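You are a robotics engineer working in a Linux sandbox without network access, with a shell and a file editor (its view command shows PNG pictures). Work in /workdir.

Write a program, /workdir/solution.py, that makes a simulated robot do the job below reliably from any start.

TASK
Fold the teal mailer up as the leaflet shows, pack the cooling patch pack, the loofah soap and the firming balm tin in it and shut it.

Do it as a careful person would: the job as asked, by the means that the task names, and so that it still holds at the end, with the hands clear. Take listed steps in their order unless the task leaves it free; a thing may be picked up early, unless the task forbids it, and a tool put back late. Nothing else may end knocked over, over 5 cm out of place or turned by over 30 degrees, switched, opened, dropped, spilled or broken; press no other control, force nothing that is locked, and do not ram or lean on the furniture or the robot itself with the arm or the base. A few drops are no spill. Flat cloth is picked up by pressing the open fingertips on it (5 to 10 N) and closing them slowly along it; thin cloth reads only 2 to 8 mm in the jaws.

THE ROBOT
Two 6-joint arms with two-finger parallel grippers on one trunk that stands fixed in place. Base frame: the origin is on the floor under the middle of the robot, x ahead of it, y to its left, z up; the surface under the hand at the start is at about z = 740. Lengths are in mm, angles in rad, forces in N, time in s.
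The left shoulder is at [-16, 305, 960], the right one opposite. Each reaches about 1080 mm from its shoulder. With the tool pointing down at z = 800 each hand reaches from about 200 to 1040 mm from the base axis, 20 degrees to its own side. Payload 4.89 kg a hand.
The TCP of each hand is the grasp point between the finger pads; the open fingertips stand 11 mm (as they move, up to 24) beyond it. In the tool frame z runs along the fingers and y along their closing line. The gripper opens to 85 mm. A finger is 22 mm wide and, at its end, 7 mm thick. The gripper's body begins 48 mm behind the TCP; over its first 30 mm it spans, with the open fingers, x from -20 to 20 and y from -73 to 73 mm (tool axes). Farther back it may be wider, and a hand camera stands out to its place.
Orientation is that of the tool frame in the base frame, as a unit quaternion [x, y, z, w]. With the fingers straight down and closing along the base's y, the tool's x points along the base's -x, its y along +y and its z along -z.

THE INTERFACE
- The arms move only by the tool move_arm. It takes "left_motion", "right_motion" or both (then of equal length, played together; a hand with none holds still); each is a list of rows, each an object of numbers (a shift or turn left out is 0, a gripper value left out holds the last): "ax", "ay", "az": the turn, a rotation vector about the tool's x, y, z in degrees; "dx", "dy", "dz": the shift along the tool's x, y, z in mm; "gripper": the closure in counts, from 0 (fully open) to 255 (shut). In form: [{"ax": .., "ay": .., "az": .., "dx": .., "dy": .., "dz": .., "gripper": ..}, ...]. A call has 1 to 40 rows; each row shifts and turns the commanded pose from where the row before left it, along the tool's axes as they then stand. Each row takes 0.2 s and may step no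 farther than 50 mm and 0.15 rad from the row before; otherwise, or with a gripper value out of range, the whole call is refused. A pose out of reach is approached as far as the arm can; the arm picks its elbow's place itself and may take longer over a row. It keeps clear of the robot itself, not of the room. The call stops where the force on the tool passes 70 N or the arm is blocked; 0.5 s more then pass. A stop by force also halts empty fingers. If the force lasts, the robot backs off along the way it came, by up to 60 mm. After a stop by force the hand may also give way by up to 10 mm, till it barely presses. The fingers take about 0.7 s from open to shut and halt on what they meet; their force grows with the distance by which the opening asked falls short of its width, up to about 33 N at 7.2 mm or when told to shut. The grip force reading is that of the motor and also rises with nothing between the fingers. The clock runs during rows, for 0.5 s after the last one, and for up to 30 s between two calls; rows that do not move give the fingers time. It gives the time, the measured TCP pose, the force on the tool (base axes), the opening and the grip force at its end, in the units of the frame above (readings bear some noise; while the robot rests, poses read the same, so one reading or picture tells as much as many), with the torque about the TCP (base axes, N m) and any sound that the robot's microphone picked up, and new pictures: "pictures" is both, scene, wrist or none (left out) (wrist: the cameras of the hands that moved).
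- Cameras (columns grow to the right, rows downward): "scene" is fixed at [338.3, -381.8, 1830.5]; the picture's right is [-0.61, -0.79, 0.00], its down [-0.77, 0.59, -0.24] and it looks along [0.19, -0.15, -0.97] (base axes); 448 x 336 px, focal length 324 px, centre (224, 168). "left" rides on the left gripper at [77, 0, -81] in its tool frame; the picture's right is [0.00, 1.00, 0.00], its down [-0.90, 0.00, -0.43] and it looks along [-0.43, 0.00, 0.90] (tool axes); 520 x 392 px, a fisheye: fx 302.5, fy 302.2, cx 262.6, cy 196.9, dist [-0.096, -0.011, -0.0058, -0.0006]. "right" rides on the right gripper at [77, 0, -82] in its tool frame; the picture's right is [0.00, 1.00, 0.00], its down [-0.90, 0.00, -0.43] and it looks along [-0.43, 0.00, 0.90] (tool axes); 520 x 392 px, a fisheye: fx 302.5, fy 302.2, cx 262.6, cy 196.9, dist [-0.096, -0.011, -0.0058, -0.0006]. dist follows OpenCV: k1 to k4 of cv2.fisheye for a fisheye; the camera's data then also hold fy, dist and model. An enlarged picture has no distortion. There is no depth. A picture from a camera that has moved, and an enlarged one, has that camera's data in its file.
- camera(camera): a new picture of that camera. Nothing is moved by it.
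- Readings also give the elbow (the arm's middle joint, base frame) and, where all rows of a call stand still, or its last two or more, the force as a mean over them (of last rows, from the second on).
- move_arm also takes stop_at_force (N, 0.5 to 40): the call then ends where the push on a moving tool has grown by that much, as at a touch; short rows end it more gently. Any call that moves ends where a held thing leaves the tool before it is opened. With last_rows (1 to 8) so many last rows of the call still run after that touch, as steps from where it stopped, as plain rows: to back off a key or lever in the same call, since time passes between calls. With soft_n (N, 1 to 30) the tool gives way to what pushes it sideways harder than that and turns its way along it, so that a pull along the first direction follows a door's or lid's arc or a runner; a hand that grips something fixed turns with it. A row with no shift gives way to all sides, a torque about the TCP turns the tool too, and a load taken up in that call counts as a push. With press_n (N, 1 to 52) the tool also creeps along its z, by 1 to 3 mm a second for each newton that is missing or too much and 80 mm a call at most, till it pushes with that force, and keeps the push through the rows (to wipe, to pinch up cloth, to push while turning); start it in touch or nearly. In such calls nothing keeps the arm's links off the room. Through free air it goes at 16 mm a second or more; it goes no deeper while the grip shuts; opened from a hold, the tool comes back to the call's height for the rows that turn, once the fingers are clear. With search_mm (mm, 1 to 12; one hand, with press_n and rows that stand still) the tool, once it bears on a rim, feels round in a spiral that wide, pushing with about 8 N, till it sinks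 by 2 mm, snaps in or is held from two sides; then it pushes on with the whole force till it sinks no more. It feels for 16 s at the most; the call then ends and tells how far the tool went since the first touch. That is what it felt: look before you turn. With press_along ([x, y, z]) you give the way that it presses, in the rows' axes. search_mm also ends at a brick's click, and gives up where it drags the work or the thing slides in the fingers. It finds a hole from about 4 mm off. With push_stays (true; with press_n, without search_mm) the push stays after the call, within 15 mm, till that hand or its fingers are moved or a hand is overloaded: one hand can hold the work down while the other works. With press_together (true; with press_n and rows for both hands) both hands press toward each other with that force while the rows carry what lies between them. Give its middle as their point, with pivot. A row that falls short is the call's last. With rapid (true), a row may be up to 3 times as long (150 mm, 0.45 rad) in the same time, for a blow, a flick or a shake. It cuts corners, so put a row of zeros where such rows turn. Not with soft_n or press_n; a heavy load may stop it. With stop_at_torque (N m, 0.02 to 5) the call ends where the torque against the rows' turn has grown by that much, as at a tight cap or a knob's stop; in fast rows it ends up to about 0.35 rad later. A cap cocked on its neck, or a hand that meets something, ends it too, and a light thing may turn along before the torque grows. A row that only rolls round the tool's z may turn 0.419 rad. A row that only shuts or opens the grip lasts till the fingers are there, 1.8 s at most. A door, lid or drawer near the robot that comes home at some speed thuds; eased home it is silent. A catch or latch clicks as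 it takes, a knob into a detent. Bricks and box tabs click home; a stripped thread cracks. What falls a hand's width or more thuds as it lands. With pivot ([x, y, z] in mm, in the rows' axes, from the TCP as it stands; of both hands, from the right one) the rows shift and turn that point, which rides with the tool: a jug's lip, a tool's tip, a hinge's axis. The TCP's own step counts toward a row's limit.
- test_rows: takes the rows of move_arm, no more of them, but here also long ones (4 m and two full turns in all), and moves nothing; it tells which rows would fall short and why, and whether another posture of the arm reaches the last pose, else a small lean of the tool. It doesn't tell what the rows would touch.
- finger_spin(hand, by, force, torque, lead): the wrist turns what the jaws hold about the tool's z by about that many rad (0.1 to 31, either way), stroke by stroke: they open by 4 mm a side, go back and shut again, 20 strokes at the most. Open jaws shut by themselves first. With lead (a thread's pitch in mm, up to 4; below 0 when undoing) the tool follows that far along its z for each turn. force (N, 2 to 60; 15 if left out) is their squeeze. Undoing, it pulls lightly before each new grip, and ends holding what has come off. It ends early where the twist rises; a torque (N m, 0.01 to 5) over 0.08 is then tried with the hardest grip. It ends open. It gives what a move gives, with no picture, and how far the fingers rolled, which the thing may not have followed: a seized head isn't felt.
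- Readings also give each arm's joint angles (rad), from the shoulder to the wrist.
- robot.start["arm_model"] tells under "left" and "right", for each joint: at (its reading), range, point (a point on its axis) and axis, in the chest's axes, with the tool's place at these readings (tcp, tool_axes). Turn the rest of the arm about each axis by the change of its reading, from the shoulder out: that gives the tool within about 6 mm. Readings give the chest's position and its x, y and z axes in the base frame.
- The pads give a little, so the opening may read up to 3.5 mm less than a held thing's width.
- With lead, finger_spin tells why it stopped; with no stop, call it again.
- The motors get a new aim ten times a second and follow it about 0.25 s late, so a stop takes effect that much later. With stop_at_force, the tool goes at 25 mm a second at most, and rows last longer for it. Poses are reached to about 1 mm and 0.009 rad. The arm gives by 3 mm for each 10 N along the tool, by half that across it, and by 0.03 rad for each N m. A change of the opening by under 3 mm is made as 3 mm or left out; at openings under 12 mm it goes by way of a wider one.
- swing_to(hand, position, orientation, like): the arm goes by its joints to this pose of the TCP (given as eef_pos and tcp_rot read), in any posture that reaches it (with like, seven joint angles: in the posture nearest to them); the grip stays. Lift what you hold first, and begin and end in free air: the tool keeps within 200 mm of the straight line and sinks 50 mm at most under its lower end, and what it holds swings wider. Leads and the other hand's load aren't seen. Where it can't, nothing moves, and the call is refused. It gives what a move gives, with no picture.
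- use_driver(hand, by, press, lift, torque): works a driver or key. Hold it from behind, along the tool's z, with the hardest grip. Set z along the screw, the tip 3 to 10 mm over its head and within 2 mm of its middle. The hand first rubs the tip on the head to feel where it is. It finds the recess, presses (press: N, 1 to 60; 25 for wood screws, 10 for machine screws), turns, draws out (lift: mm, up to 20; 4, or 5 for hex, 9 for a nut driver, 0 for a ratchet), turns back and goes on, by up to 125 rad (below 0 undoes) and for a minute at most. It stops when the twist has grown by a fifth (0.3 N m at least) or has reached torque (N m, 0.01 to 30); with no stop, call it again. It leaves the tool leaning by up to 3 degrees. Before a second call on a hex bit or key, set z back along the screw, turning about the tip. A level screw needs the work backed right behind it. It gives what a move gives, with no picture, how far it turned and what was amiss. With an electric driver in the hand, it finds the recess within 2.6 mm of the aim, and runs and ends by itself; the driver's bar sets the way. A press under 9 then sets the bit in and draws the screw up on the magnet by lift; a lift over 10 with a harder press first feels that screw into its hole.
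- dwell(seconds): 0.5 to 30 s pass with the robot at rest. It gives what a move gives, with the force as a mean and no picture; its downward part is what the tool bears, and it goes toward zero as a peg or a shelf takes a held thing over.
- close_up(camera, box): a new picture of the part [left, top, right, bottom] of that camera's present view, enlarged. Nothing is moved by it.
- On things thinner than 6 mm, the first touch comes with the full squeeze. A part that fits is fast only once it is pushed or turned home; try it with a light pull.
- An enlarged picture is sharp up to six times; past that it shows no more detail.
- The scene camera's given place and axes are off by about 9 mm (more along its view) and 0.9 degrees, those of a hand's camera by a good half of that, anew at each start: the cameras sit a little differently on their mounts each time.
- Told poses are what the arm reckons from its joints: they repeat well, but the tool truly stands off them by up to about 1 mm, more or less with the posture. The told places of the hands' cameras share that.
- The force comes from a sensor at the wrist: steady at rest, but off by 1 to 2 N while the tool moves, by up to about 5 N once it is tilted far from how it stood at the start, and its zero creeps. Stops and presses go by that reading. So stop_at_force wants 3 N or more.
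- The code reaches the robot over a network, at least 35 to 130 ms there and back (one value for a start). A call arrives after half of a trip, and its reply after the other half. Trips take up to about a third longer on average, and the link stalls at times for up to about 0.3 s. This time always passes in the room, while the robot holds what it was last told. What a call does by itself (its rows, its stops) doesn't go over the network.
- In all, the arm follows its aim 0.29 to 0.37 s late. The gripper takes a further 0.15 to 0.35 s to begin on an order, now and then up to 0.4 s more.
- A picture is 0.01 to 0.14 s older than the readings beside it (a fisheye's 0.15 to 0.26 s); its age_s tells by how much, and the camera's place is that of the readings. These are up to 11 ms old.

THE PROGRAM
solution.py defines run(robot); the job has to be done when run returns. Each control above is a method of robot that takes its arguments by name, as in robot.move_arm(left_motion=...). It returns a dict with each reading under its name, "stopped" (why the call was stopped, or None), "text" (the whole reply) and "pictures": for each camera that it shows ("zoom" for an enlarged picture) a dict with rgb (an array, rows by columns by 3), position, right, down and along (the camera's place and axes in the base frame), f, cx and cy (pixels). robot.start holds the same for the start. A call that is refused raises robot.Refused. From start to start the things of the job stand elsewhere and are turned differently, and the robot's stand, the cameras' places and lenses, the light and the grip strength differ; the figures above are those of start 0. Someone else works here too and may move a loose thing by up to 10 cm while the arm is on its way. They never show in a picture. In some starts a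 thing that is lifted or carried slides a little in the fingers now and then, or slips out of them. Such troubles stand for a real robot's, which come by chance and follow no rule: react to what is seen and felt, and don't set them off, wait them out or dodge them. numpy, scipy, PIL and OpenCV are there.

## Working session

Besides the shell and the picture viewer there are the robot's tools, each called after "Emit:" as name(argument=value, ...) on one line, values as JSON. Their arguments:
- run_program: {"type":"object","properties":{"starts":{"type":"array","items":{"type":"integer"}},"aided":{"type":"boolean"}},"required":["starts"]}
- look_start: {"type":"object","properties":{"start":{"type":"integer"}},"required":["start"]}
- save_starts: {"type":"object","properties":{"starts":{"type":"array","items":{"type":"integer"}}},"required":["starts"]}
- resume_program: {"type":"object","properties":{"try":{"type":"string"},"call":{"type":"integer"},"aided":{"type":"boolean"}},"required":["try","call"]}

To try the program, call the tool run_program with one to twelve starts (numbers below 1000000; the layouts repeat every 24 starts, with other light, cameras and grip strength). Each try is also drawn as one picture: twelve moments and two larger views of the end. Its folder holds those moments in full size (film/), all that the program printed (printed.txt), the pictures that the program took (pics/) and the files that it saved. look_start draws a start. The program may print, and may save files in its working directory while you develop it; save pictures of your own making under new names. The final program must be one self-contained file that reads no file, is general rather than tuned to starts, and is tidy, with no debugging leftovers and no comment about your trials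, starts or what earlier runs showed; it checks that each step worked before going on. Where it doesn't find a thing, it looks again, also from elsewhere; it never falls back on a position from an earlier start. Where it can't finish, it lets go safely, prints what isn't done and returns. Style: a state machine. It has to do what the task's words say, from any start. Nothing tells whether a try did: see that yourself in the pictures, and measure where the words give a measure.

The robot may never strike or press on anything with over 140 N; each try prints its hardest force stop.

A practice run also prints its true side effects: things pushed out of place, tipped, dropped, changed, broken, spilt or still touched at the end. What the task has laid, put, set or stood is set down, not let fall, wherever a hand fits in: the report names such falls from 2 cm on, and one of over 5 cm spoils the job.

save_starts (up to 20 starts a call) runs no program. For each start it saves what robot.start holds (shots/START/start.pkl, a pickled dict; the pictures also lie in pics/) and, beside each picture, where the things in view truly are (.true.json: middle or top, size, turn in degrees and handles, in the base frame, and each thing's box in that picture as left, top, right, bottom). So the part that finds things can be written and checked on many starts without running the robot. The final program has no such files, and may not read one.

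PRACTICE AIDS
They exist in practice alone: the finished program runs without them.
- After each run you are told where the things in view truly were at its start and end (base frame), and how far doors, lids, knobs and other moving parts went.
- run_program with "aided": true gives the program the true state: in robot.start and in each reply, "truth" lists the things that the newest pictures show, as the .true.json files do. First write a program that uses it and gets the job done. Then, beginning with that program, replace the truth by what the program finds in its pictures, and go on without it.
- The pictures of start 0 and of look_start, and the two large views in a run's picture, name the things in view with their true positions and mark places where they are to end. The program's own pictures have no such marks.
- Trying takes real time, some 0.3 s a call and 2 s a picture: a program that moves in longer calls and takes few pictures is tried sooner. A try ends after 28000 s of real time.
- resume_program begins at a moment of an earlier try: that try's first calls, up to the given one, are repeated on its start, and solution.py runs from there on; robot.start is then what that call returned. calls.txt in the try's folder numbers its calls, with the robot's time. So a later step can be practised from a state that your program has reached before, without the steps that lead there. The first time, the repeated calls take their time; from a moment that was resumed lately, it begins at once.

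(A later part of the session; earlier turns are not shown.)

```bash
cd /workdir; cat src/f_job.py
```

```text
# ---------------------------------------------------------------- the job
class State(Enum):
    """The steps in their order: what each is for, and how often it may be entered."""
    SURVEY = "find the mailer, the table and the goods", 4
    CLEAR = "clear the way for the blank", 9
    SLIDE = "slide the blank to the table's edge", 26
    LIFT_BACK = "lift the back wall", 7
    FRONT_WALL = "fold the front wall up", 4
    BACK_WALL = "fold the back wall up", 4
    DRAG = "move the mailer clear of the table's edge", 5
    EARS = "fold the four ears in", 7
    SIDES = "roll both sides over till they lock", 7
    PACK = "pack the goods", 22
    WINGS = "fold the lid's wings in", 8
    FLAP = "bend the flap", 4
    LID = "shut the lid", 5
    DONE = "", 1


CLEARANCE = 320.0              # from the blank's middle to what must stay out of the way


class Job:
    """Each state first looks, goes on to the next if its work is seen to be done, and else does a piece of it."""

    def __init__(self, robot):
        self.robot, self.arms = robot, Arms(robot)
        self.left, self.right = self.arms.both
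        self.mounts = {name: np.zeros(6) for name in ("scene", "left", "right")}
        self.goods = goods()
        self.box = self.at_edge = self.at_work = None
        self.unsure = []           # creases that were worked on since the last look
        self.inspected = None      # the count of moves at that look
        self.locked = set()        # sides whose tabs have clicked home
        self.fast = {}             # the angles of the creases that these hold
        self.load = None           # the hand that holds a good, and that good
        self.home = False          # whether the lid was felt to go all the way down

    def run(self, state=State.SURVEY):
        entries = Counter()
        while state is not State.DONE and entries[state] < state.value[1]:
            entries[state] += 1
            try:
                state = getattr(self, state.name.lower())()
            except (Setback, self.robot.Refused) as why:
                print(f"Setback while trying to {state.value[0]}: {why}")
                self.back_off()
        self.back_off()
        undone = [later.value[0] for later in list(State)[list(State).index(state):-1]]
        print("Not done: " + "; ".join(undone) if undone else "The mailer is folded, packed and shut.")
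        for good in self.goods:
            if good.hidden:
                print(f"The {good.name} was let go in the box, but could be made out neither there nor on the table.")

    def back_off(self):
        """Sets down what is held, lets go and raises both hands."""
        for hand in self.arms.both:
            hand.sync()
            for step in (self.unload, self.withdraw):
                try:
                    step(hand)
                except (Setback, self.robot.Refused):
                    hand.sync()

    def unload(self, hand):
        if self.load and self.load[0] is hand:
            good, self.load = self.load[1], None
            good.place = Frame((*hand.tip[:2], TABLE_Z), good.place.yaw)
            if self.holds(hand):
                hand.touch((TABLE_Z - hand.tip[2]) * UP)

    def withdraw(self, hand):
        if hand.tip[2] < TABLE_Z + 240:
            hand.set_grip(min(OPEN, hand.read("grip_width") + 20))
            hand.move([drawn_back((hand.tip, hand.rot), 70)], step=20)
            hand.shift((TABLE_Z + 260 - hand.tip[2]) * UP)

    # -------- looking
    def view(self, name):
        return View(name, self.arms.note(self.robot.camera(camera=name))["pictures"][name], self.mounts[name])

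    def look(self, paths):
        """The views of these hands' cameras, once they have come to rest at the ends of their paths."""
        self.arms.move({hand: path + path[-1:] * 2 for hand, path in paths.items()})
        return [self.view(hand.name) for hand in paths]

    def make_way(self, hand):
        """Sends the other hand out of this one's way."""
        other = self.arms.on(-hand.side)
        if np.linalg.norm(other.tip - at_rest(other)[0]) > 20:
            other.move([at_rest(other)])

    def sight(self, hand, target, distance, swung=0.0):
        pose = easy_sighting(hand, target, distance, swung)
        return self.look({hand: [pose]}) if pose else []

    def accept(self, box, least):
        """Takes a fit over if at least so many points of its edges, and most of them, agree with the pictures."""
        if box.agreeing < least or box.agreement < 0.55:
            return False
        self.box, self.unsure = box, []
        return True

    def see_blank(self, views, mounts=False):
        rough = views and (find_blank(views) or find_blank(views + [self.view("scene")]))
        if not (rough and self.accept(rough.fitted(views, {}, mounts=mounts), 80)):
            self.box = rough or find_blank([self.view("scene")]) or self.box
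            raise Setback("the blank isn't where it was")

    def calibrate(self, hand):
        """Finds how the hand's camera truly sits, from views of the flat blank from three sides."""
        self.make_way(hand)
        views = [view for swung in (-50, 50, 0) for view in self.sight(hand, self.box.point(0, 55, 0), 330, swung)]
        self.see_blank(views, mounts=True)
        self.mounts[hand.name] = views[0].mount
        return views

    def recognise(self, views, least):
        """Follows the mailer's place and creases into these views; tells whether it is seen well."""
        doubts = {name: 12.0 if name in self.unsure else 4.0 if self.box.angles[name] > 15 else 1.5
                  for name in CREASES if name not in self.fast}
        box = self.box.fitted(views, doubts)
        if box.agreement < 0.8 or box.agreeing < 1.5 * least:
            box = max(box, self.box.searched(views).fitted(views, doubts), key=lambda fit: fit.agreeing)
        for name in self.unsure:
            other = box.scanned(views, name)
            if abs(other.angles[name] - box.angles[name]) > 8:
                box = other.fitted(views, doubts)
        return self.accept(box, least)

    def inspect(self):
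        """The mailer as both hands see it from their perches, or failing that from beside them."""
        for swung in (0, -15, 15):
            if self.inspected == self.arms.moves:
                break
            views = self.look({hand: [perch(self.box, hand, swung)] for hand in self.arms.both})
            if self.recognise(views, 130):
                self.inspected = self.arms.moves
            else:
                self.box = self.box.searched(views + [self.view("scene")])
        if self.inspected != self.arms.moves:
            raise Setback("the mailer doesn't look as it should")
        return self.box

    def astray(self, by):
        """Whether the mailer stands farther than this from where it is worked on."""
        return (np.linalg.norm(self.at_work.origin - self.box.origin) > by
                or abs(wrap(self.at_work.yaw - self.box.yaw)) > by / 3.6)

    def expect(self, angles):
        self.box, self.unsure = self.box.bent(angles), self.unsure + list(angles)

    def spot(self, good, views):
        """Takes a good's place from the view that is nearest to it."""
        seen = [(np.linalg.norm(view.position - place.origin), place) for view in views
                if (place := good.spotted(view, self.arms.table))]
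        if seen:
            good.place = min(seen, key=lambda sighted: sighted[0])[1]
        return bool(seen)

    def found(self, good):
        """Looks along the table till the good is seen."""
        for x in (950, 250, 600, 1100, 100):
            target = self.arms.table.point(x, 220, 0)
            hand = min(self.arms.both, key=lambda hand: np.linalg.norm(hand.axis - target))
            self.make_way(hand)
            hand.move([at_rest(hand)])
            if self.spot(good, self.sight(hand, target, 430)):
                return True
        return False

    def search_for(self, good):
        if not self.found(good):
            raise Setback(f"the {good.name} isn't seen")

    # -------- handling the goods
    @staticmethod
    def holds(hand):
        return hand.read("grip_width") > hand.width + 1.0

    def fetch(self, hand, good, leans=ANY_LEAN):
        """Picks a good up from the table. Returns the tool's lean and the fingertips' height over the good's foot."""
        for _ in range(4):
            view, = self.look({hand: [eyeing(*grasp_of(good, hand, leans)[:2])]})
            was = good.place
            if not self.spot(good, [view]):
                self.withdraw(hand)
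                self.search_for(good)
                raise Setback(f"the {good.name} wasn't where it had been seen")
            off = np.linalg.norm(good.place.origin - was.origin)
            if off > 40:
                raise Setback(f"the {good.name} lies elsewhere now")
            if off < 12 and abs(wrap(good.place.yaw - was.yaw, 180)) < 12:
                break
        else:
            raise Setback(f"the {good.name} isn't seen clearly")
        frame, lean, _ = grasp_of(good, hand, leans)
        height = 4 + TIP_HALF[0] * sin(abs(lean))
        grasp = frame.pose((0, 0, height), tool(0, -lean))
        hand.move([drawn_back(grasp, 60), (grasp[0] + 20 * UP, None)], good.width + 28, step=25)
        if hand.touch(-20 * UP, force=6, step=4):
            raise Setback(f"the fingers met something on their way round the {good.name}")
        hand.set_grip(good.width - 3.5)
        self.load = hand, good
        if abs(hand.read("grip_width") - good.width) > 3:
            raise Setback(f"the {good.name} doesn't sit square in the jaws")
        hand.shift(32 * UP, step=16, carrying=True)
        return lean, height

    def set_down(self, hand, good, pose, opening, highest):
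        """Lowers the held good from just above this pose till it stands, and lets go; not if it stands too high."""
        hand.touch((pose[0][2] - 5 - hand.tip[2]) * UP, step=3)
        if not self.holds(hand):
            raise Setback(f"the {good.name} slipped from the jaws")
        if hand.tip[2] > pose[0][2] + highest:
            return False
        self.load = None
        hand.set_grip(good.width + opening)
        hand.shift(75 * UP, step=20)
        return True

    def clearance(self, point):
        """How far a point is from where the blank has to go and, to the side, from where it is worked on."""
        start, end = self.box.point(0, 55, 0), self.at_edge.point(0, 55, 0)
        way = [start + t * (end - start) for t in span(0.3, 1, 0.1)]
        return min(np.linalg.norm(np.array(way) - point, axis=1).min(), abs(self.at_work.local(point)[0]))

    def parking(self, good):
        """The hand that is to move a good out of the way, and the frame in which it sets it down."""
        def side_of(point):
            return self.arms.on(self.at_work.local(point)[0])

        def merit(choice):
            hand, spot = choice
            (_, lean, ease), point = grasps[hand], spot.origin
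            reach = abs(flat(point - side_of(point).axis))         # of the hand that will pack it
            others = min(np.linalg.norm(other.place.origin - point) for other in self.goods if other is not good)
            margins = [self.clearance(point) - CLEARANCE, others - 110, reach - 350 - 356 * sin(good.leans[0]),
                       900 - reach, gap_to_blank(np.array(flat(self.box.local(point)))) - 70]
            margins += [hand.ease(point + t * (good.place.origin - point) + 40 * UP, spot.rot @ tool(0, -lean))
                        for t in (0, 0.3, 0.6)]
            return min(*margins, 30) + 2 * min(ease, 10) - abs(lean) / 4 - np.linalg.norm(point - good.place.origin) / 20

        grasps = {hand: grasp_of(good, hand) for hand in self.arms.both}
        points = [self.arms.table.point(x, depth, 0) for x in range(60, 1141, 30) for depth in range(70, 371, 30)]
        return max(((hand, Frame(point, np.angle(flat(point - hand.axis), deg=True) - 90))
                    for hand in self.arms.both for point in points
                    if not self.locked or hand is side_of(point) is side_of(good.place.origin)), key=merit)

    def park(self, good):
        hand, spot = self.parking(good)
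        self.make_way(hand)
        lean, height = self.fetch(hand, good)
        pose = spot.pose((0, 0, height), tool(0, -lean))
        hand.move([(pose[0] + up * UP, pose[1]) for up in (32, 22)], step=30, carrying=True)
        if not self.set_down(hand, good, pose, 25, 12):
            raise Setback(f"something lies where the {good.name} was to go")
        good.place, good.parked = Frame(spot.origin, spot.yaw + 90), True

    # -------- the states: getting ready
    def survey(self):
        views = [self.view(name) for name in self.mounts]
        self.box = find_blank(views)
        self.arms.table = self.box and find_table(views, self.box.point(0, 55, 0))
        if not self.arms.table:
            self.arms.move({hand: [at_rest(hand)] for hand in self.arms.both})
            raise Setback("the blank or the table isn't seen")
        views = views[1:] + self.calibrate(self.right)
        near = edge_station(self.arms).point(100, -12, 0)
        views += self.look({self.right: [sighting(near, self.arms.table.yaw, 20, 330)]})
        self.arms.table = fit_table(self.arms.table, views[-1:], near)
        if not self.arms.table:
            raise Setback("the table's edge isn't seen")
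        self.at_edge = edge_station(self.arms)
        self.at_work = work_station(self.arms, self.at_edge)
        for good in self.goods:
            if not self.spot(good, views):
                self.search_for(good)
        return State.CLEAR

    def clear(self):
        for good in self.goods:
            if self.clearance(good.place.origin) < CLEARANCE and not good.parked:
                self.park(good)
                return State.CLEAR
        return State.SLIDE

    def slider(self):
        return Slider(self.arms, [good.place.origin for good in self.goods], self.at_edge)

    def slide(self):
        self.make_way(self.right)
        self.see_blank(self.sight(self.right, self.box.point(0, 55, 0), 350))
        slider = self.slider()
        miss = slider.miss(flat(self.box.origin), heading(self.box.yaw))
        push = slider.plan(self.box, 4) if miss > 7 else None
        if push is None and miss < 14:
            if not self.mounts["left"].any():
                self.calibrate(self.left)
            return State.LIFT_BACK
        if push is None:
            self.park(min(self.goods, key=lambda good: np.linalg.norm(good.place.origin - self.box.origin)))
            return State.SLIDE
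        landing, way, yaws = slider.finger_path(self.box, *push)
        hand = min(self.arms.both, key=lambda hand: (not slider.in_reach(hand, way).all(), abs(way[0] - flat(hand.axis))))
        home = flat(hand.axis) - way[len(way) // 2]
        lean = home / abs(home) * np.clip((np.abs(way - flat(hand.axis)).max() - 820) / 5, 0, 22)
        spins = yaws + 90 + 180 * np.round((np.angle(-home, deg=True) - yaws.mean() - 90) / 180)
< truncated lines 311-376 >
...behind_wall(box, 105)], step=15)
        left.move([behind_wall(box, a) for a in span(105, 130, 8)] + [behind_wall(box, 149, 40.5)], step=7)
        self.arms.wait(8)
        outside = shifted(behind_wall(box, 68), box, (0, 55, 0))
        left.move([behind_wall(box, a) for a in span(140, 76, 12)] + [outside], step=20)
        left.move([shifted(outside, box, (-200, 0, 110)), beside(box, -1)])
        right.unpin()
        return State.BACK_WALL

    def drag(self):
        box, goal, hand = self.inspect(), self.at_work, self.right
        if not self.astray(18):
            return State.EARS
        turned, wall = wrap(goal.yaw - box.yaw), box.angles["front wall"]
        self.left.move([beside(box, -1)])
        grip = on_front_wall(box, 1, wall, 0, 0)
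        hand.move([drawn_back(grip, 80)], 45)
        hand.move([grip], step=25)
        hand.set_grip(SHUT)
        if hand.read("grip_width") < 1.2:
            raise Setback("the front wall isn't in the jaws")
        way = [Frame(box.origin + t * (goal.origin - box.origin), box.yaw + t * turned) for t in span(0, 1, 0.25)]
        self.arms.move({hand: [on_front_wall(frame, 1, wall, 0, 0, lift=1) for frame in way]}, step=15, angle=4)
        self.box = Mailer(goal.origin, goal.yaw, box.angles)
        hand.set_grip(35)
        hand.move([drawn_back((hand.tip, hand.rot), 80)])
        return State.DRAG

    def ears(self):
        box = self.inspect()
        if self.astray(50):
            return State.DRAG
        for name, side in SIDES.items():
            ends = {f"{name} {end} ear": y for end, y in (("front", -1), ("back", 1))
                    if box.angles[f"{name} {end} ear"] < 55}
            if ends:
                break
        else:
            return State.SIDES
        worker, holder = self.arms.on(side), self.arms.on(-side)
        worker.move([beside(box, side)], SHUT)
        holder.pin(on_side(box, -side), 25)
        for ear, end in ends.items():
            self.expect({ear: 78})
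            first = on_ear(box, side, end, 0, 16)
            worker.move([drawn_back(first, 90), first])
            worker.move([on_ear(box, side, end, a) for a in span(-10, 142, 10)], step=10)
            self.arms.wait(4)
            worker.move([on_ear(box, side, end, a) for a in span(142, 60, 16)]
                        + [drawn_back(on_ear(box, side, end, 60), 110)], step=25)
        holder.unpin()
        return State.EARS

    def sides(self):
        box = self.inspect()
        if self.astray(50):
            return State.DRAG
        self.locked = {name for name in self.locked if box.angles[f"{name} outer wall"] > 70}
        name = next((name for name in ("right", "left") if name not in self.locked), None)
        if name is None:
            if not self.fast:
                self.seat_sides(box)
            return State.PACK
        if box.angles[f"{name} outer wall"] > 25:
            raise Setback(f"the {name} side is left half rolled")
        side = SIDES[name]
        worker, holder = self.arms.on(side), self.arms.on(-side)
        self.expect({f"{name} outer wall": 90, f"{name} wall top": 90, f"{name} inner wall": 90})
        self.box = self.box.bent({"front wall": 88, "back wall": 88, f"{name} front ear": 90, f"{name} back ear": 90})
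        self.roll_over(box, side, worker, holder)
        if not self.locked:
            self.square_back(box, holder)
        if self.lock(box, side, worker, holder):
            self.locked.add(name)
            self.unsure = [f"{name} outer wall"]
        worker.set_grip(30)
        worker.move([drawn_back((worker.tip, worker.rot), 110)])
        return State.SIDES

    def roll_over(self, box, side, worker, holder):
        """One hand lifts the mailer by its front wall; the other gets under a side, raises it and bends it in."""
        wall, under = box.angles["front wall"], under_side(box, side, 8)
        outside, grip = shifted(under, box, (45 * side, 0, 0)), on_front_wall(box, -side, wall)
        self.arms.move({holder: [drawn_back(grip, 90)], worker: [beside(box, side), shifted(outside, box, 70 * UP), outside]},
                       {holder: 45, worker: SHUT})
        holder.move([grip], step=25)
        holder.set_grip(SHUT)
        if holder.read("grip_width") < 1.2:
            raise Setback("the front wall isn't in the jaws")
        holder.move([on_front_wall(box, -side, wall, lean=32, lift=25)], step=10, carrying=True)
        worker.move([under], step=15)
        holder.move([on_front_wall(box, -side, 88, lift=lift) for lift in (10, -4)], step=12, carrying=True)
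        worker.move([under_side(box, side, a) for a in span(8, 100, 7)]
                    + [over_side(box, side, a) for a in span(15, 55, 10)], step=15)
        worker.move([astride_side(box, side, *at) for at in ((56, 84, 0), (50, 82, 66))], step=4)
        worker.move([astride_side(box, side, *at) for at in ((46, 56, 66), (46, 42, 56), (48, 33, 48), (66, 28, 30))],
                    step=5)
        holder.set_grip(35)
        holder.move([drawn_back((holder.tip, holder.rot), 100)])

    def square_back(self, box, hand):
        """Pushes the flap forward: a back wall that leans out holds its ear up into the side's top."""
        behind = HALF_DEPTH + 205 / np.tan(np.radians(box.angles["back wall"] - 5)) + 26
        hand.move([shifted(at_flap(box, hand.side, 0, 265), box, (120 * hand.side, 0, 0)),
                   at_flap(box, hand.side, behind, 265), at_flap(box, hand.side, behind, 205)], SHUT)
        hand.move([at_flap(box, hand.side, 43, 205)], step=8)
        hand.move([at_flap(box, hand.side, y, z) for y, z in ((100, 215), (100, 265), (10, 265))])

    def lock(self, box, side, worker, holder):
        """Pinches the side's walls together and presses on its top till both tabs click into their slots.

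        The tabs scrape over the floor on their way, and ride on a little each time that the pinch is eased."""
        def pinch():
            worker.set_grip(SHUT, rows=8)
            width = worker.read("grip_width")
            worker.set_grip(12.5, rows=7)
            if width < 6:
                raise Setback("the side's walls aren't in the jaws")
            return width

        self.arms.clicks = 0
        for z in (15, 12, 19):
            worker.move([astride_side(box, side, *at) for at in ((64, z + 7, 32), (72, z, 24), (84, z, 12.5))], step=3)
            if any(pinch() < 16 for _ in range(3)):
                break
        holder.move([shifted(pressing_top(box, side, 150), box, (-45 * side, -12, 0)), pressing_top(box, side, 85)], SHUT)
        for z in (54, 51, 48, 45, 45, 42):
            holder.move([pressing_top(box, side, 72), pressing_top(box, side, z)], step=3)
            pinch()
            holder.move([pressing_top(box, side, 80)], step=8)
            if self.arms.clicks >= 2:
                break
            pinch()
        holder.move([shifted(pressing_top(box, side, 115), box, (-25 * side, -12, 0)),
                     box.pose((-100 * side, -25, 170), tool(-30 * side))])
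        return self.arms.clicks >= 2

    def seat_sides(self, box):
        """Presses the tabs of both locked sides all the way into their slots."""
        self.fast = {crease: 89.5 for crease in CREASES if "wall" in crease or "ear" in crease}
        self.box = box.bent(self.fast)
        for hand in self.arms.both:
            hand.pin(seating_top(box, hand.side), 25)
            hand.unpin()
            hand.move([beside(box, hand.side)])

    # -------- the states: packing
    def look_inside(self, hand):
        """Finds the box from above. Returns the goods that are seen in it."""
        self.make_way(hand)
        over, from_afar = over_box(self.box), hand.tip[2] > TABLE_Z + 220
        view, = self.look({hand: [shifted(over, self.box, 100 * UP)] * int(from_afar) + [over]})
        if not self.recognise([view], 35):
            hand.move([at_rest(hand)])
            self.inspect()
            raise Setback("the box wasn't where it had been seen")
        seen = []
        for good in self.goods:
            place = good.fitted(view, self.box.origin, TABLE_Z + CARD, reach=70)
            if place and (np.abs(self.box.local(place.origin)[:2]) < (SIDE_X, HALF_DEPTH)).all():
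                good.place, good.inside, good.hidden = place, True, False
                seen.append(good)
        return seen

    def pack(self):
        hand = min(self.arms.both, key=lambda hand: np.linalg.norm(hand.tip - self.box.origin) - hand.side * 20)
        seen = self.look_inside(hand)
        for good in self.goods:
            if not good.inside:
                self.put_in(good, hand)
            elif good not in seen and not good.hidden:      # if it isn't on the table, it lies askew or under another
                hand.move([at_rest(hand)])
                good.inside = good.hidden = not self.found(good)
            elif good in seen and good.end and good.pushes and self.box.local(good.place.origin)[0] / good.end < 0.96:
                self.nudge(good, hand)
            else:
                continue
            return State.PACK
        return State.WINGS

    def berth(self, good):
        """The last good goes into the middle of the gap between the others, with room for a finger by the pack."""
        if good.end:
            return good.berth
        tin, pack = (self.box.local(other.place.origin)[0] for other in self.goods[:2])
        return np.clip((pack + tin) / 2 + 6, -18, 18), good.berth[1]

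    def put_in(self, good, looker):
        """Carries a good low round the lid and over a side of the box; one that lies awkwardly is first moved."""
        box, (x, y) = self.box, self.berth(good)
        here = box.local(good.place.origin)
        hand = self.arms.on(here[0])
        side = hand.side
        looker.move([beside(box, looker.side)])
        if grasp_of(good, hand, good.leans)[2] < 0:
            self.park(good)
            return self.back_off()
        self.make_way(hand)
        lean, height = self.fetch(hand, good, good.leans)
        rot, floor = tool(0, -lean), height + CARD
        gate = (240 * side, -30, height + 32)
        way = [box.pose(point, rot) for point in (gate, (175 * side, -30, floor + 75), (x, y / 3, floor + 75))]
        hand.move([box.pose((gate[0], max(here[1], gate[1]), gate[2]), rot), way[0]], step=30, carrying=True)
        good.inside = True
        hand.move(way[1:], step=30, carrying=True)
        hand.move([box.pose((x, y / 3, floor + 45), rot), box.pose((x, y, floor + 27), rot)], step=12, carrying=True)
        good.place = Frame(box.point(x, y, 0), box.yaw + 90)
        if not self.set_down(hand, good, box.pose((x, y, floor), rot), 4, 22):
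            hand.move(way[::-1], step=20, carrying=True)
            good.inside = False
            raise Setback(f"the {good.name} met something in the box")

    def nudge(self, good, hand):
        """Pushes a good along the floor of the box to its end."""
        good.pushes -= 1
        x, y, _ = self.box.local(good.place.origin)
        way, rot = np.sign(good.end), tool(0, -good.leans[0])
        behind = way * (good.width / 2 + TIP_HALF[1])
        start = x - behind - 6 * way
        hand.move([self.box.pose((start, y / 3, 85), rot)], SHUT)
        hand.move([self.box.pose((start, y, 30), rot)], step=20)
        if not hand.touch(-18 * UP, step=4):
            hand.move([self.box.pose((good.end - behind + back * way, y, 12), rot) for back in (1, -3)], step=6)
        hand.move([self.box.pose((self.box.local(hand.tip)[0], y / 3, 90), rot)])

    # -------- the states: shutting
    def wings(self):
        box = self.inspect()
        if self.astray(50):
            return State.DRAG
        name = next((name for name in ("right", "left") if box.angles[f"{name} wing"] < 83), None)
        if name is None:
            return State.FLAP
        side, now = SIDES[name], box.angles[f"{name} wing"]
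        worker, holder = self.arms.on(side), self.arms.on(-side)
        self.expect({f"{name} wing": 89})
        first, last = on_wing(box, side, 0, 18), 165 if now < 60 else 173
        worker.move([beside(box, side)], SHUT)
        holder.pin(on_wall_top(box, -side), 30)
        worker.move([drawn_back(first, 70), first])
        worker.move([on_wing(box, side, a) for a in span(-10, last, 10)], step=10)
        self.arms.wait(4)
        worker.move([on_wing(box, side, a) for a in span(last, 70, 16)] + [drawn_back(on_wing(box, side, 70), 110)],
                    step=25)
        holder.unpin()
        return State.WINGS

    def flap(self):
        """Bent only so far that it still presses on the front wall: that is what holds the lid shut."""
        box, left = self.inspect(), self.left
        if box.angles["flap"] > 25:
            return State.LID
        self.expect({"flap": 44})
        self.right.pin(on_wall_top(box, 1), 30)
        left.move([box.pose((-130, 10, 260), tool(-10, 0, -90)), on_flap(box, 0, 0, 85)], 45)
        left.move([on_flap(box, 0, 0, 14)], step=25)
        left.set_grip(SHUT)
        left.move([on_flap(box, -18 * t, 90 * t, 14) for t in span(0, 1, 0.07)], step=15)
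        self.arms.wait(3)
        left.move([on_flap(box, -18 * t, 45 + 45 * t, 14) for t in span(1, 0, 0.2)], step=15)
        left.set_grip(30)
        left.move([on_flap(box, 0, 45, 85)])
        self.right.unpin()
        return State.FLAP

    def lid(self):
        """The open jaws hold the flap bent while they bring it down behind the front wall; one finger ends it."""
        box, left = self.inspect(), self.left
        now = box.angles["lid"] + box.angles["back wall"] - 90
        if now > 86 and self.home:
            return State.DONE
        if now < 40 and min(box.angles["left wing"], box.angles["right wing"]) < 81:
            return State.WINGS
        self.expect({"lid": 90, "flap": 90})
        self.right.pin(on_wall_top(box, 1), 30)
        if now < 60:
            above = astride_flap(box, now, 25, now / 3, 38, 25)
            left.move([(above[0] + 45 * UP, *above[1:]), above])
            left.move([astride_flap(box, now, a, now / 3, 38, np.interp(a, (25, 90, 105), (25, 8, 0)))
                       for a in span(25, 105, 8)], step=8)
            left.move([tucking_flap(box, a) for a in span(now, 56, 4)], step=6)
            if left.move([tucking_flap(box, a) for a in span(56, 70, 3)], step=4, stop_at_force=20):
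                raise Setback("the flap doesn't go in")
        else:
            left.move([drawn_back(on_lid(box, 73, 15, 62), 70)], 62)
        way = [on_lid(box, 73, 15, 62), on_lid(box, 79, 5, 68), on_lid(box, 90, 0, 68), on_lid(box, 91, 0, 68, 2)]
        left.move(way, step=6, stop_at_force=20)
        self.arms.wait(3)
        self.home = left.measured()[0][2] < way[-2][0][2] + 4
        left.set_grip(OPEN)
        left.unpin()
        self.right.unpin()
        return State.LID


def run(robot):
    Job(robot).run()
```

```bash
cd /workdir; sed -n 305,380p src/f_job.py
```

```text
            return State.SLIDE
        landing, way, yaws = slider.finger_path(self.box, *push)
        hand = min(self.arms.both, key=lambda hand: (not slider.in_reach(hand, way).all(), abs(way[0] - flat(hand.axis))))
        home = flat(hand.axis) - way[len(way) // 2]
        lean = home / abs(home) * np.clip((np.abs(way - flat(hand.axis)).max() - 820) / 5, 0, 22)
        spins = yaws + 90 + 180 * np.round((np.angle(-home, deg=True) - yaws.mean() - 90) / 180)
        rots = [attitude((lean.real, lean.imag), spin) for spin in spins]
        self.make_way(hand)
        hand.move([(solid(landing, 80), rots[0]), (solid(landing, 12), None)], SHUT)
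        hand.touch(-18 * UP)
        height = hand.tip[2] - TABLE_Z + 0.3
        if hand.move([(solid(place, height), rot) for place, rot in zip(way, rots)], step=12, stop_at_force=12):
            raise Setback("the fingertip caught on something")
        back = way[-1] + 5 * (way[-2] - way[-1]) / abs(way[-2] - way[-1])
        hand.move([(solid(back, height), None), (solid(back, 110), None)])
        hand.sync()
        self.box = Mailer(solid(way[-1] - heading(yaws[-1]) * slider.strokes[push[0]][0], 0), yaws[-1])
        return State.SLIDE

    # -------- the states: folding
    def lift_back(self):
        """Pressing the overhanging front wall tips the flap up; a finger goes under it and raises the back."""
        box, left, right = self.inspect(), self.left, self.right
        if box.angles["back wall"] > 25:
            return State.FRONT_WALL
        if self.slider().miss(flat(box.origin), heading(box.yaw)) > 17:
            return State.SLIDE
        self.expect({"back wall": 39})
        press, under = on_overhang(box), behind_lid(box, 10)
        lever = -self.arms.table.local(press[0])[1] - TIP_HALF[1]
        outside = shifted(under, box, (-100, 0, 10))
        self.arms.move({left: [shifted(outside, box, 80 * UP), outside],
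                        right: [shifted(press, box, 80 * UP), shifted(press, box, 8 * UP)]}, {left: SHUT, right: SHUT})
        right.move([shifted(press, box, -(0.42 * lever + 1.5) * UP)], step=4)
        left.move([under], step=25)
        right.move([shifted(press, box, 5 * UP)], step=4)
        right.pin(on_base(box), 30)
        left.move([behind_lid(box, a) for a in (*span(10, 100, 6), *span(100, 42, 8))], step=25)
        left.move([drawn_back(behind_lid(box, 42), 70), beside(box, -1)])
        right.unpin()
        return State.LIFT_BACK

    def front_wall(self):
        box, left, right = self.inspect(), self.left, self.right
        if box.angles["front wall"] > 68:
            return State.BACK_WALL
        if self.arms.table.local(box.origin)[1] > OVERHANG_DEPTH + 22:
            raise Setback("the front wall no longer sticks out over the table's edge")
        now = box.angles["front wall"]
        self.expect({"front wall": 82})
        outside = shifted(under_front(box, max(now - 10, 0)), box, (0, -13, 0))
        left.move([shifted(outside, box, 100 * UP)], SHUT)
        right.pin(behind_front(box), 45)
        left.move([outside], step=25)
        left.move([under_front(box, a) for a in span(max(now - 10, 0) - 6, 144, 6)], step=8)
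        self.arms.wait(7)
        left.move([under_front(box, a) for a in span(144, 66, 8)] + [(box.point(-32, -120, 100), None)], step=12)
        right.unpin()
        return State.FRONT_WALL

    def back_wall(self):
        """The finger raises it by the flap, slides down to it and bends it so far that it springs back to upright."""
        box, left, right = self.inspect(), self.left, self.right
        now = box.angles["back wall"]
        if now > 76:
            return State.DRAG
        self.expect({"back wall": 82, "lid": box.angles["lid"]})
        left.move([beside(box, -1), box.pose((-220, 120, 200), tool(-35))], SHUT)
        right.pin(on_side(box, 1, 165), 35)
        left.move([drawn_back(behind_lid(box, now - 15), 70)])
        left.move([behind_lid(box, a) for a in span(now - 22, 105, 7)], step=25)
        left.move([behind_wall(box, 105, 200), behind_wall(box, 105)], step=15)
        left.move([behind_wall(box, a) for a in span(105, 130, 8)] + [behind_wall(box, 149, 40.5)], step=7)
        self.arms.wait(8)
        outside = shifted(behind_wall(box, 68), box, (0, 55, 0))
        left.move([behind_wall(box, a) for a in span(140, 76, 12)] + [outside], step=20)
```

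```bash
cd /workdir; cat src/a_motion.py; cat src/z_dev.py
```

```text
import re
from collections import Counter
from enum import Enum

import cv2
import numpy as np
from scipy.spatial.transform import Rotation

# ---------------------------------------------------------------- geometry
UP = np.array([0.0, 0.0, 1.0])
TABLE_Z = 740.0
TOOL_DOWN = np.diag([-1.0, 1.0, -1.0])
TIP = 24.0                     # shut fingertips beyond the TCP
TIP_HALF = (11.0, 7.5)         # half sizes of the shut fingertips along the tool's x and y
WRIST, LINK, OFFSET = 266.0, 100.0, 133.0   # from the shut fingertips to the wrist's joints, one after the other
STRETCH, JOINT_RADIUS = 805.0, 60.0
TABLE_WIDTH, FREE_DEPTH, STAND_HEIGHT = 1200.0, 440.0, 275.0   # stands lean back from behind the table's free strip
SHUT, OPEN = 0.0, 85.3


def sin(degrees):
    return np.sin(np.radians(degrees))


def cos(degrees):
    return np.cos(np.radians(degrees))


def wrap(degrees, period=360.0):
    return (degrees + period / 2) % period - period / 2


def unit(vectors):
    return vectors / (np.linalg.norm(vectors, axis=-1, keepdims=True) + 1e-9)


def turn(axis, degrees):
    return cv2.Rodrigues(np.radians(degrees) * np.asarray(axis, float))[0]


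def attitude(lean=(0.0, 0.0), spin=0.0):
    """Tool pointing down, spun about the vertical, its back end then leaned along `lean` (degrees)."""
    return turn((-lean[1], lean[0], 0.0), 1.0) @ turn(UP, spin) @ TOOL_DOWN


def lean_and_spin(rot):
    """The inverse of attitude, as one vector."""
    back = -rot[:, 2]
    flat = np.hypot(back[0], back[1])
    lean = back[:2] * np.degrees(np.arctan2(flat, back[2])) / max(flat, 1e-9)
    rest = turn((-lean[1], lean[0], 0.0), -1.0) @ rot @ TOOL_DOWN
    return np.array([lean[0], lean[1], np.degrees(np.arctan2(rest[1, 0], rest[0, 0]))])


def span(start, end, step):
    """Values after `start` up to `end`, at most `step` apart."""
    return np.linspace(start, end, max(1, int(np.ceil(abs(end - start) / step))) + 1)[1:]


class Frame:
    """A level frame: its origin in the base frame and the heading of its x axis."""

    def __init__(self, origin, yaw):
        self.origin = np.array(origin, float)
        self.yaw = float(yaw)
        self.rot = turn(UP, yaw)

    def point(self, *p):
        return self.origin + np.asarray(p if len(p) == 3 else p[0], float) @ self.rot.T

    def local(self, p):
        return (np.asarray(p, float) - self.origin) @ self.rot

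    def pose(self, p, tool):
        return self.point(p), self.rot @ tool


def tool(lean_x=0.0, lean_y=0.0, spin=0.0):
    """An attitude in the mailer's frame. At spin 0 the jaws close along x and the camera is in front."""
    return attitude((lean_x, lean_y), spin + 90.0)


def against(point, normal, rot):
    """Where the shut fingertips' middle is when they touch a face at about `point`."""
    normal = np.asarray(normal, float)
    return np.asarray(point, float) + normal * (np.abs(normal @ rot[:, :2]) @ TIP_HALF)


# ---------------------------------------------------------------- arms
class Setback(Exception):
    """A step did not go as it should."""


class Hand:
    """One arm. It keeps the commanded pose of the shut fingertips, from which all rows are reckoned."""

    def __init__(self, arms, name, side):
        self.arms, self.name, self.side = arms, name, side
        self.axis = np.array([60.0, -420.0 * side, 960.0])
        self.width = self.read("grip_width")
        self.sync()

    def read(self, what):
        return self.arms.last[f"{self.name}_{what}"]

    def measured(self):
        rot = Rotation.from_quat(self.read("tcp_rot")).as_matrix()
        return np.array(self.read("eef_pos")) + TIP * rot[:, 2], rot

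    def force(self):
        return np.array(self.read("wrist_force"))

    def sync(self):
        self.tip, self.rot = self.measured()

    def settle_for_less(self):
        """After rows that fell short: goes on from where the hand is, if that is near enough."""
        aim = self.tip
        self.sync()
        if np.linalg.norm(self.tip - aim) > 10:
            raise Setback("a pose is out of reach")

    def posture(self, tip, rot):
        """For a pose: the places of the wrist's three joints, the arm's bearing and the tool's roll against it."""
        wrist = tip - WRIST * rot[:, 2]
        away = wrist - self.axis
        bearing = np.degrees(np.arctan2(away[1], away[0]) - self.side * np.arcsin(min(OFFSET / np.hypot(*away[:2]), 1.0)))
        to_left = np.array([-sin(bearing), cos(bearing), 0.0])
        link = unit(np.cross(rot[:, 2], to_left))
        joints = np.array([wrist, wrist - LINK * link, wrist - LINK * link - self.side * OFFSET * to_left])
        return joints, bearing, np.degrees(np.arctan2(-link @ rot[:, 1], -link @ rot[:, 0]))

    def margins(self, tip, rot):
        """How far a pose is from a stretched arm, the shoulders, the roll's end, the table and the stands on it."""
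        joints, _, roll = self.posture(tip, rot)
        heights = joints[:, 2] - TABLE_Z - JOINT_RADIUS
        depths = self.arms.table.local(joints)[:, 1] + JOINT_RADIUS if self.arms.table else -np.inf
        return (STRETCH - np.linalg.norm(joints[2] - self.axis),
                min(np.hypot(*(joints[0] - hand.axis)[:2]) for hand in self.arms.both) - 320.0,
                5 * (172.0 - abs(roll)), 3 * (heights.min() - 15.0),
                2 * np.maximum(FREE_DEPTH + 0.25 * heights - depths, heights - STAND_HEIGHT).min())

    def ease(self, tip, rot, *_):
        return min(self.margins(tip, rot))

    def angles(self, tip, rot):
        """Lean and spin of a pose, the spin counted so that the wrist stays within its range."""
        angles, (_, bearing, roll) = lean_and_spin(rot), self.posture(tip, rot)
        angles[2] = bearing + roll + wrap(angles[2] - bearing - roll)
        return angles

    def poses(self, path, step, angle):
        """The path's waypoints (tip, attitude or None, perhaps an opening) cut into poses one row apart."""
        tip, rot, width, out = self.tip, self.rot, self.width, []
        for goal, goal_rot, *opening in path:
            a, b = self.angles(tip, rot), self.angles(goal, rot if goal_rot is None else goal_rot)
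            wider = opening[0] - width if opening else 0.0
            count = max(np.linalg.norm(goal - tip) / step, np.linalg.norm(b - a) / angle, abs(wider) / step / 1.5)
            for t in span(0, 1, 1.001 / max(count, 1)):
                between = a + t * (b - a)
                out.append((tip + t * (goal - tip), attitude(between[:2], between[2]), width + t * wider))
            tip, rot, width = out[-1]
        return out

    def rows(self, poses):
        rows = []
        for tip, rot, width in poses:
            shift = (tip - TIP * rot[:, 2] - self.tip + TIP * self.rot[:, 2]) @ self.rot
            twist = Rotation.from_matrix(self.rot.T @ rot).as_rotvec(degrees=True)
            rows.append(dict(zip(("dx", "dy", "dz", "ax", "ay", "az"), map(float, (*shift, *twist)))))
            rows[-1]["gripper"] = int(np.clip(round(255 * (1 - width / OPEN)), 0, 255))
            self.tip, self.rot, self.width = tip, rot, width
        return rows

    def move(self, path, width=None, **options):
        return self.arms.move({self: path}, {self: width}, **options)

    def shift(self, by, **options):
        return self.move([(self.tip + by, None)], **options)

    def set_grip(self, width, rows=5):
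        return self.move([(self.tip, None)] * rows, width)

    def touch(self, by, force=4.0, step=2.0):
        """Moves by at most `by`; tells whether the tool met something on the way."""
        stopped = self.shift(by, step=step, stop_at_force=force)
        self.sync()
        return bool(stopped)

    def pin(self, pose, force):
        """Comes down on a spot with shut fingertips, pushes on it with `force` and keeps the push."""
        self.move([(pose[0] + 70 * UP, pose[1]), (pose[0] + 6 * UP, None)], SHUT)
        self.sync()
        self.move([(self.tip, None)] * 5, press_n=force, push_stays=True,
                  press_along=[float(v) for v in -UP @ self.rot])
        self.tip[2] = self.measured()[0][2] - 0.3 * self.force()[2]

    def unpin(self, height=80.0):
        self.shift(25 * UP, step=12)
        self.sync()
        self.shift((height - 12) * UP)


class Arms:
    def __init__(self, robot):
        self.robot = robot
        self.last, self.clicks, self.moves, self.table = dict(robot.start), 0, 0, None
        self.left, self.right = Hand(self, "left", -1), Hand(self, "right", 1)
        self.both = (self.left, self.right)

    def on(self, side):
        return self.right if side > 0 else self.left

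    def note(self, reply):
        self.last.update(reply)
        self.clicks += reply["text"].count("click")
        return reply

    def move(self, paths, widths=None, step=40.0, angle=7.0, carrying=False, **options):
        """Plays one path for each hand together, the jaws going to `widths` at once.

        Tells whether a touch that was asked for ended it. Any other stop is a setback."""
        for hand, width in (widths or {}).items():
            hand.width = hand.width if width is None else width
        self.moves += 1
        while any(paths.values()):
            poses = {hand: hand.poses(path or [(hand.tip, None)], step, angle) for hand, path in paths.items()}
            count = min(max(map(len, poses.values())), 40)
            motions = {hand.name + "_motion": hand.rows((own + own[-1:] * count)[:count]) for hand, own in poses.items()}
            reply = self.note(self.robot.move_arm(**motions, **options))
            if stopped := reply["stopped"]:
                for hand in paths:
                    hand.sync()
                if "as much as was asked" in stopped:
                    return True
                if carrying or "left the tool" not in stopped:
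                    raise Setback(stopped)
                count = min(int(re.search(r"row (\d+)", stopped).group(1)), count - 1)
            elif "out of reach" in reply["text"]:
                for hand in paths:
                    hand.settle_for_less()
            paths = {hand: own[count:] for hand, own in poses.items()}
        return False

    def wait(self, seconds):
        self.note(self.robot.dwell(seconds=seconds))


# ---------------------------------------------------------------- dev logging (not in the final file)
import pickle, json, traceback, time
np.set_printoptions(precision=1, suppress=True, linewidth=200)
TRUE = {'flap': 'tuck flap', 'left wing': 'left lid wing', 'right wing': 'right lid wing'}
RESUME = None
say = print
def print(*a, **k):
    with open('log.txt', 'a') as f: say(*a, file=f, **k)
    if str(a[0]).startswith(('Not done', 'The mailer')): say(*a)
STOP_AT = None
class Counting:
    def __init__(s, robot): s._r = robot; s.n = 0; s.T = {}; s.start = robot.start; s.Refused = robot.Refused; s.take(robot.start)
    def take(s, r):
        for t in r.get('truth') or []: s.T[t['name'].replace('teal mailer ', '')] = t
    def __getattr__(s, k):
        f = getattr(s._r, k)
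        def g(**kw):
            s.n += 1; r = f(**kw); s.take(r)
            if r.get('stopped') and 'as much as was asked' not in r['stopped']: print(f'   #{s.n} STOP', r['stopped'][:110])
            if r.get('stopped') and kw.get('stop_at_force') == 12: print(f'   #{s.n} CAUGHT', r['stopped'][:60], len(kw.get('left_motion') or kw.get('right_motion')), *[(np.array(r[h + '_wrist_force']), np.array(r[h + '_eef_pos'])) for h in ('left', 'right') if h + '_motion' in kw])
            for l in r.get('text', '').split('\n'):
                if any(w in l.lower() for w in ('heard', 'out of reach')): print(f'   #{s.n} TXT', l[:160])
            for h in ('left', 'right'):
                F = np.array(r.get(h + '_wrist_force', [0, 0, 0]))
                if np.linalg.norm(F[:2]) > 16 or np.linalg.norm(F) > 50: print(f'   #{s.n} FORCE', h, F)
            return r
        return g
def peek(tag, *hands):
    J = JOB
    for h in hands: J.robot.T.clear() if h is hands[0] else None; J.robot.camera(camera=h.name)
    T = J.robot.T; m = T.get('teal mailer')
    print(f'  #{J.robot.n}', tag, ' '.join(f"{h.name[0]}:{J.box.local(h.measured()[0])} w{h.read('grip_width'):.1f} g{h.read('grip_force'):.0f} F{h.force() @ J.box.rot}" for h in hands),
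          m and f"box {J.box.local(m['centre'])} {wrap(m['yaw'] - J.box.yaw):.0f}", ' '.join(f"{short(k)}{T[TRUE.get(k, k)]['now']:.0f}" for k in PEEK if TRUE.get(k, k) in T), 'clicks', J.arms.clicks)
PEEK = ['left wall top', 'left inner wall', 'right wall top', 'right inner wall']
def short(k): return ''.join(w[0] for w in k.split()).upper() + ('i' if k.endswith('wing') else '')
class DevJob(Job):
    def save(s, kind, **what):
        pickle.dump(dict(truth=dict(s.robot.T), **what), open(f'{kind}_{s.robot.n:03d}.pkl', 'wb'))
    def report(s, tag):
        b, T = s.box, s.robot.T; m = T.get('teal mailer')
        line = f"  #{s.robot.n} {tag} at {b.origin[:2]} {b.yaw:.1f} n={b.agreeing} {b.agreement:.2f}"
        if m: line += f" err {(b.origin[:2]-m['centre'][:2])@b.rot[:2,:2]} {wrap(b.yaw-m['yaw']):.1f}"
        for k in [k for k in CREASES if k not in s.fast]:
            e, t = b.angles.get(k, 0), T.get(TRUE.get(k, k), {}).get('now')
            if abs(e) > 3 or abs(t or 0) > 3: line += f" {short(k)}{e:.0f}" + ('' if t is None else f"/{t:.0f}")
        print(line)
    def accept(s, box, least):
        old, s.box = s.box, box; s.report('see'); s.box = old
        ok = Job.accept(s, box, least)
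        if not ok: print('  REJECTED')
        return ok
    def recognise(s, views, least):
        s.save('rec', views=[(v.name, v.picture, v.mount) for v in views], box=(s.box.origin, s.box.yaw, s.box.angles), unsure=s.unsure)
        return Job.recognise(s, views, least)
    def calibrate(s, hand):
        v = Job.calibrate(s, hand); print('  mount', hand.name, np.round(s.mounts[hand.name], 2).tolist(), len(v))
        s.save('cal', views=[(w.name, w.picture, w.mount) for w in v]); return v
    def lock(s, *a):
        w = a[2]; old = w.set_grip; ws = []
        def sg(width, rows=5):
            r = old(width, rows)
            if width == SHUT: ws.append(f"{w.read('grip_width'):.0f}" + '*' * s.arms.clicks)
            return r
        w.set_grip = sg
        try: r = Job.lock(s, *a)
        finally: del w.set_grip
        print('  lock', r, *ws); return r
    def seat_sides(s, box):
        peek('before seat', *s.arms.both); Job.seat_sides(s, box); peek('after seat', *s.arms.both)
    def memory(s, state):
        fr = lambda f: f and [round(float(v), 2) for v in (*f.origin, f.yaw)]
        return dict(state=state, n=s.robot.n, mounts={k: np.round(v, 3).tolist() for k, v in s.mounts.items()}, table=fr(s.arms.table), edge=fr(s.at_edge),
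                    work=fr(s.at_work), box=fr(s.box), angles=s.box and {k: round(float(v), 1) for k, v in s.box.angles.items()}, unsure=s.unsure, locked=sorted(s.locked), fast=s.fast,
                    goods={g.colour: (fr(g.place), g.parked, bool(g.inside), g.pushes) for g in s.goods}, widths=[h.width for h in s.arms.both])
    def recall(s, m):
        s.robot.n = m['n']; s.mounts = {k: np.array(v) for k, v in m['mounts'].items()}
        s.arms.table = Frame(m['table'][:3], m['table'][3]); s.at_edge = Mailer(m['edge'][:3], m['edge'][3]); s.at_work = Mailer(m['work'][:3], m['work'][3])
        s.box = Mailer(m['box'][:3], m['box'][3], m['angles']); s.unsure = m['unsure']; s.locked = set(m['locked'])
        s.fast = m.get('fast', {})
        if isinstance(m['goods'], list): m['goods'] = dict(zip(('blue', 'purple', 'yellow'), m['goods']))
        for g in s.goods: p, *rest = m['goods'][g.colour]; g.place = Frame(p[:3], p[3]); g.parked, g.inside, g.pushes = rest
        for h, w in zip(s.arms.both, m['widths']): h.width = w
        return State[m['state']]
def wrapped(name):
    def state(s):
        if STOP_AT == name: raise SystemExit
        print(f"#{s.robot.n} t={s.arms.last['clock']:.0f} {name}")
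        open('memory.txt', 'a').write(json.dumps(s.memory(name)) + '\n')
        return getattr(Job, name.lower())(s)
    return state
for st in list(State)[:-1]: setattr(DevJob, st.name.lower(), wrapped(st.name))
_fit = Good.fitted
def good_fitted(g, view, near, floor=TABLE_Z, reach=55):
    f = _fit(g, view, near, floor, reach); t = JOB.robot.T.get(g.name)
    if not f and floor > TABLE_Z and not (t and (np.abs(JOB.box.local(t['centre'])[:2]) < (93, 56)).all()): return f
    JOB.save('good' + g.colour, views=[(view.name, view.picture, view.mount)], near=near, floor=floor, name=g.name)
    print(f"  #{JOB.robot.n} {g.colour}", f and (JOB.box.local(f.origin)[:2] if floor > TABLE_Z else f.origin[:2]), f and round(wrap(f.yaw - JOB.box.yaw * (floor > TABLE_Z))),
          *(['err', f.origin[:2] - t['centre'][:2], 0 if g.is_round else round(wrap(f.yaw - t['yaw'])), 'z', t['centre'][2]] if f and t else []))
    return f
Good.fitted = good_fitted
def run(robot):
    global JOB
    JOB = DevJob(Counting(robot))
    try: JOB.run(JOB.recall(RESUME) if RESUME else State.SURVEY)
    except SystemExit: pass
    print('cpu', round(time.process_time()))
```

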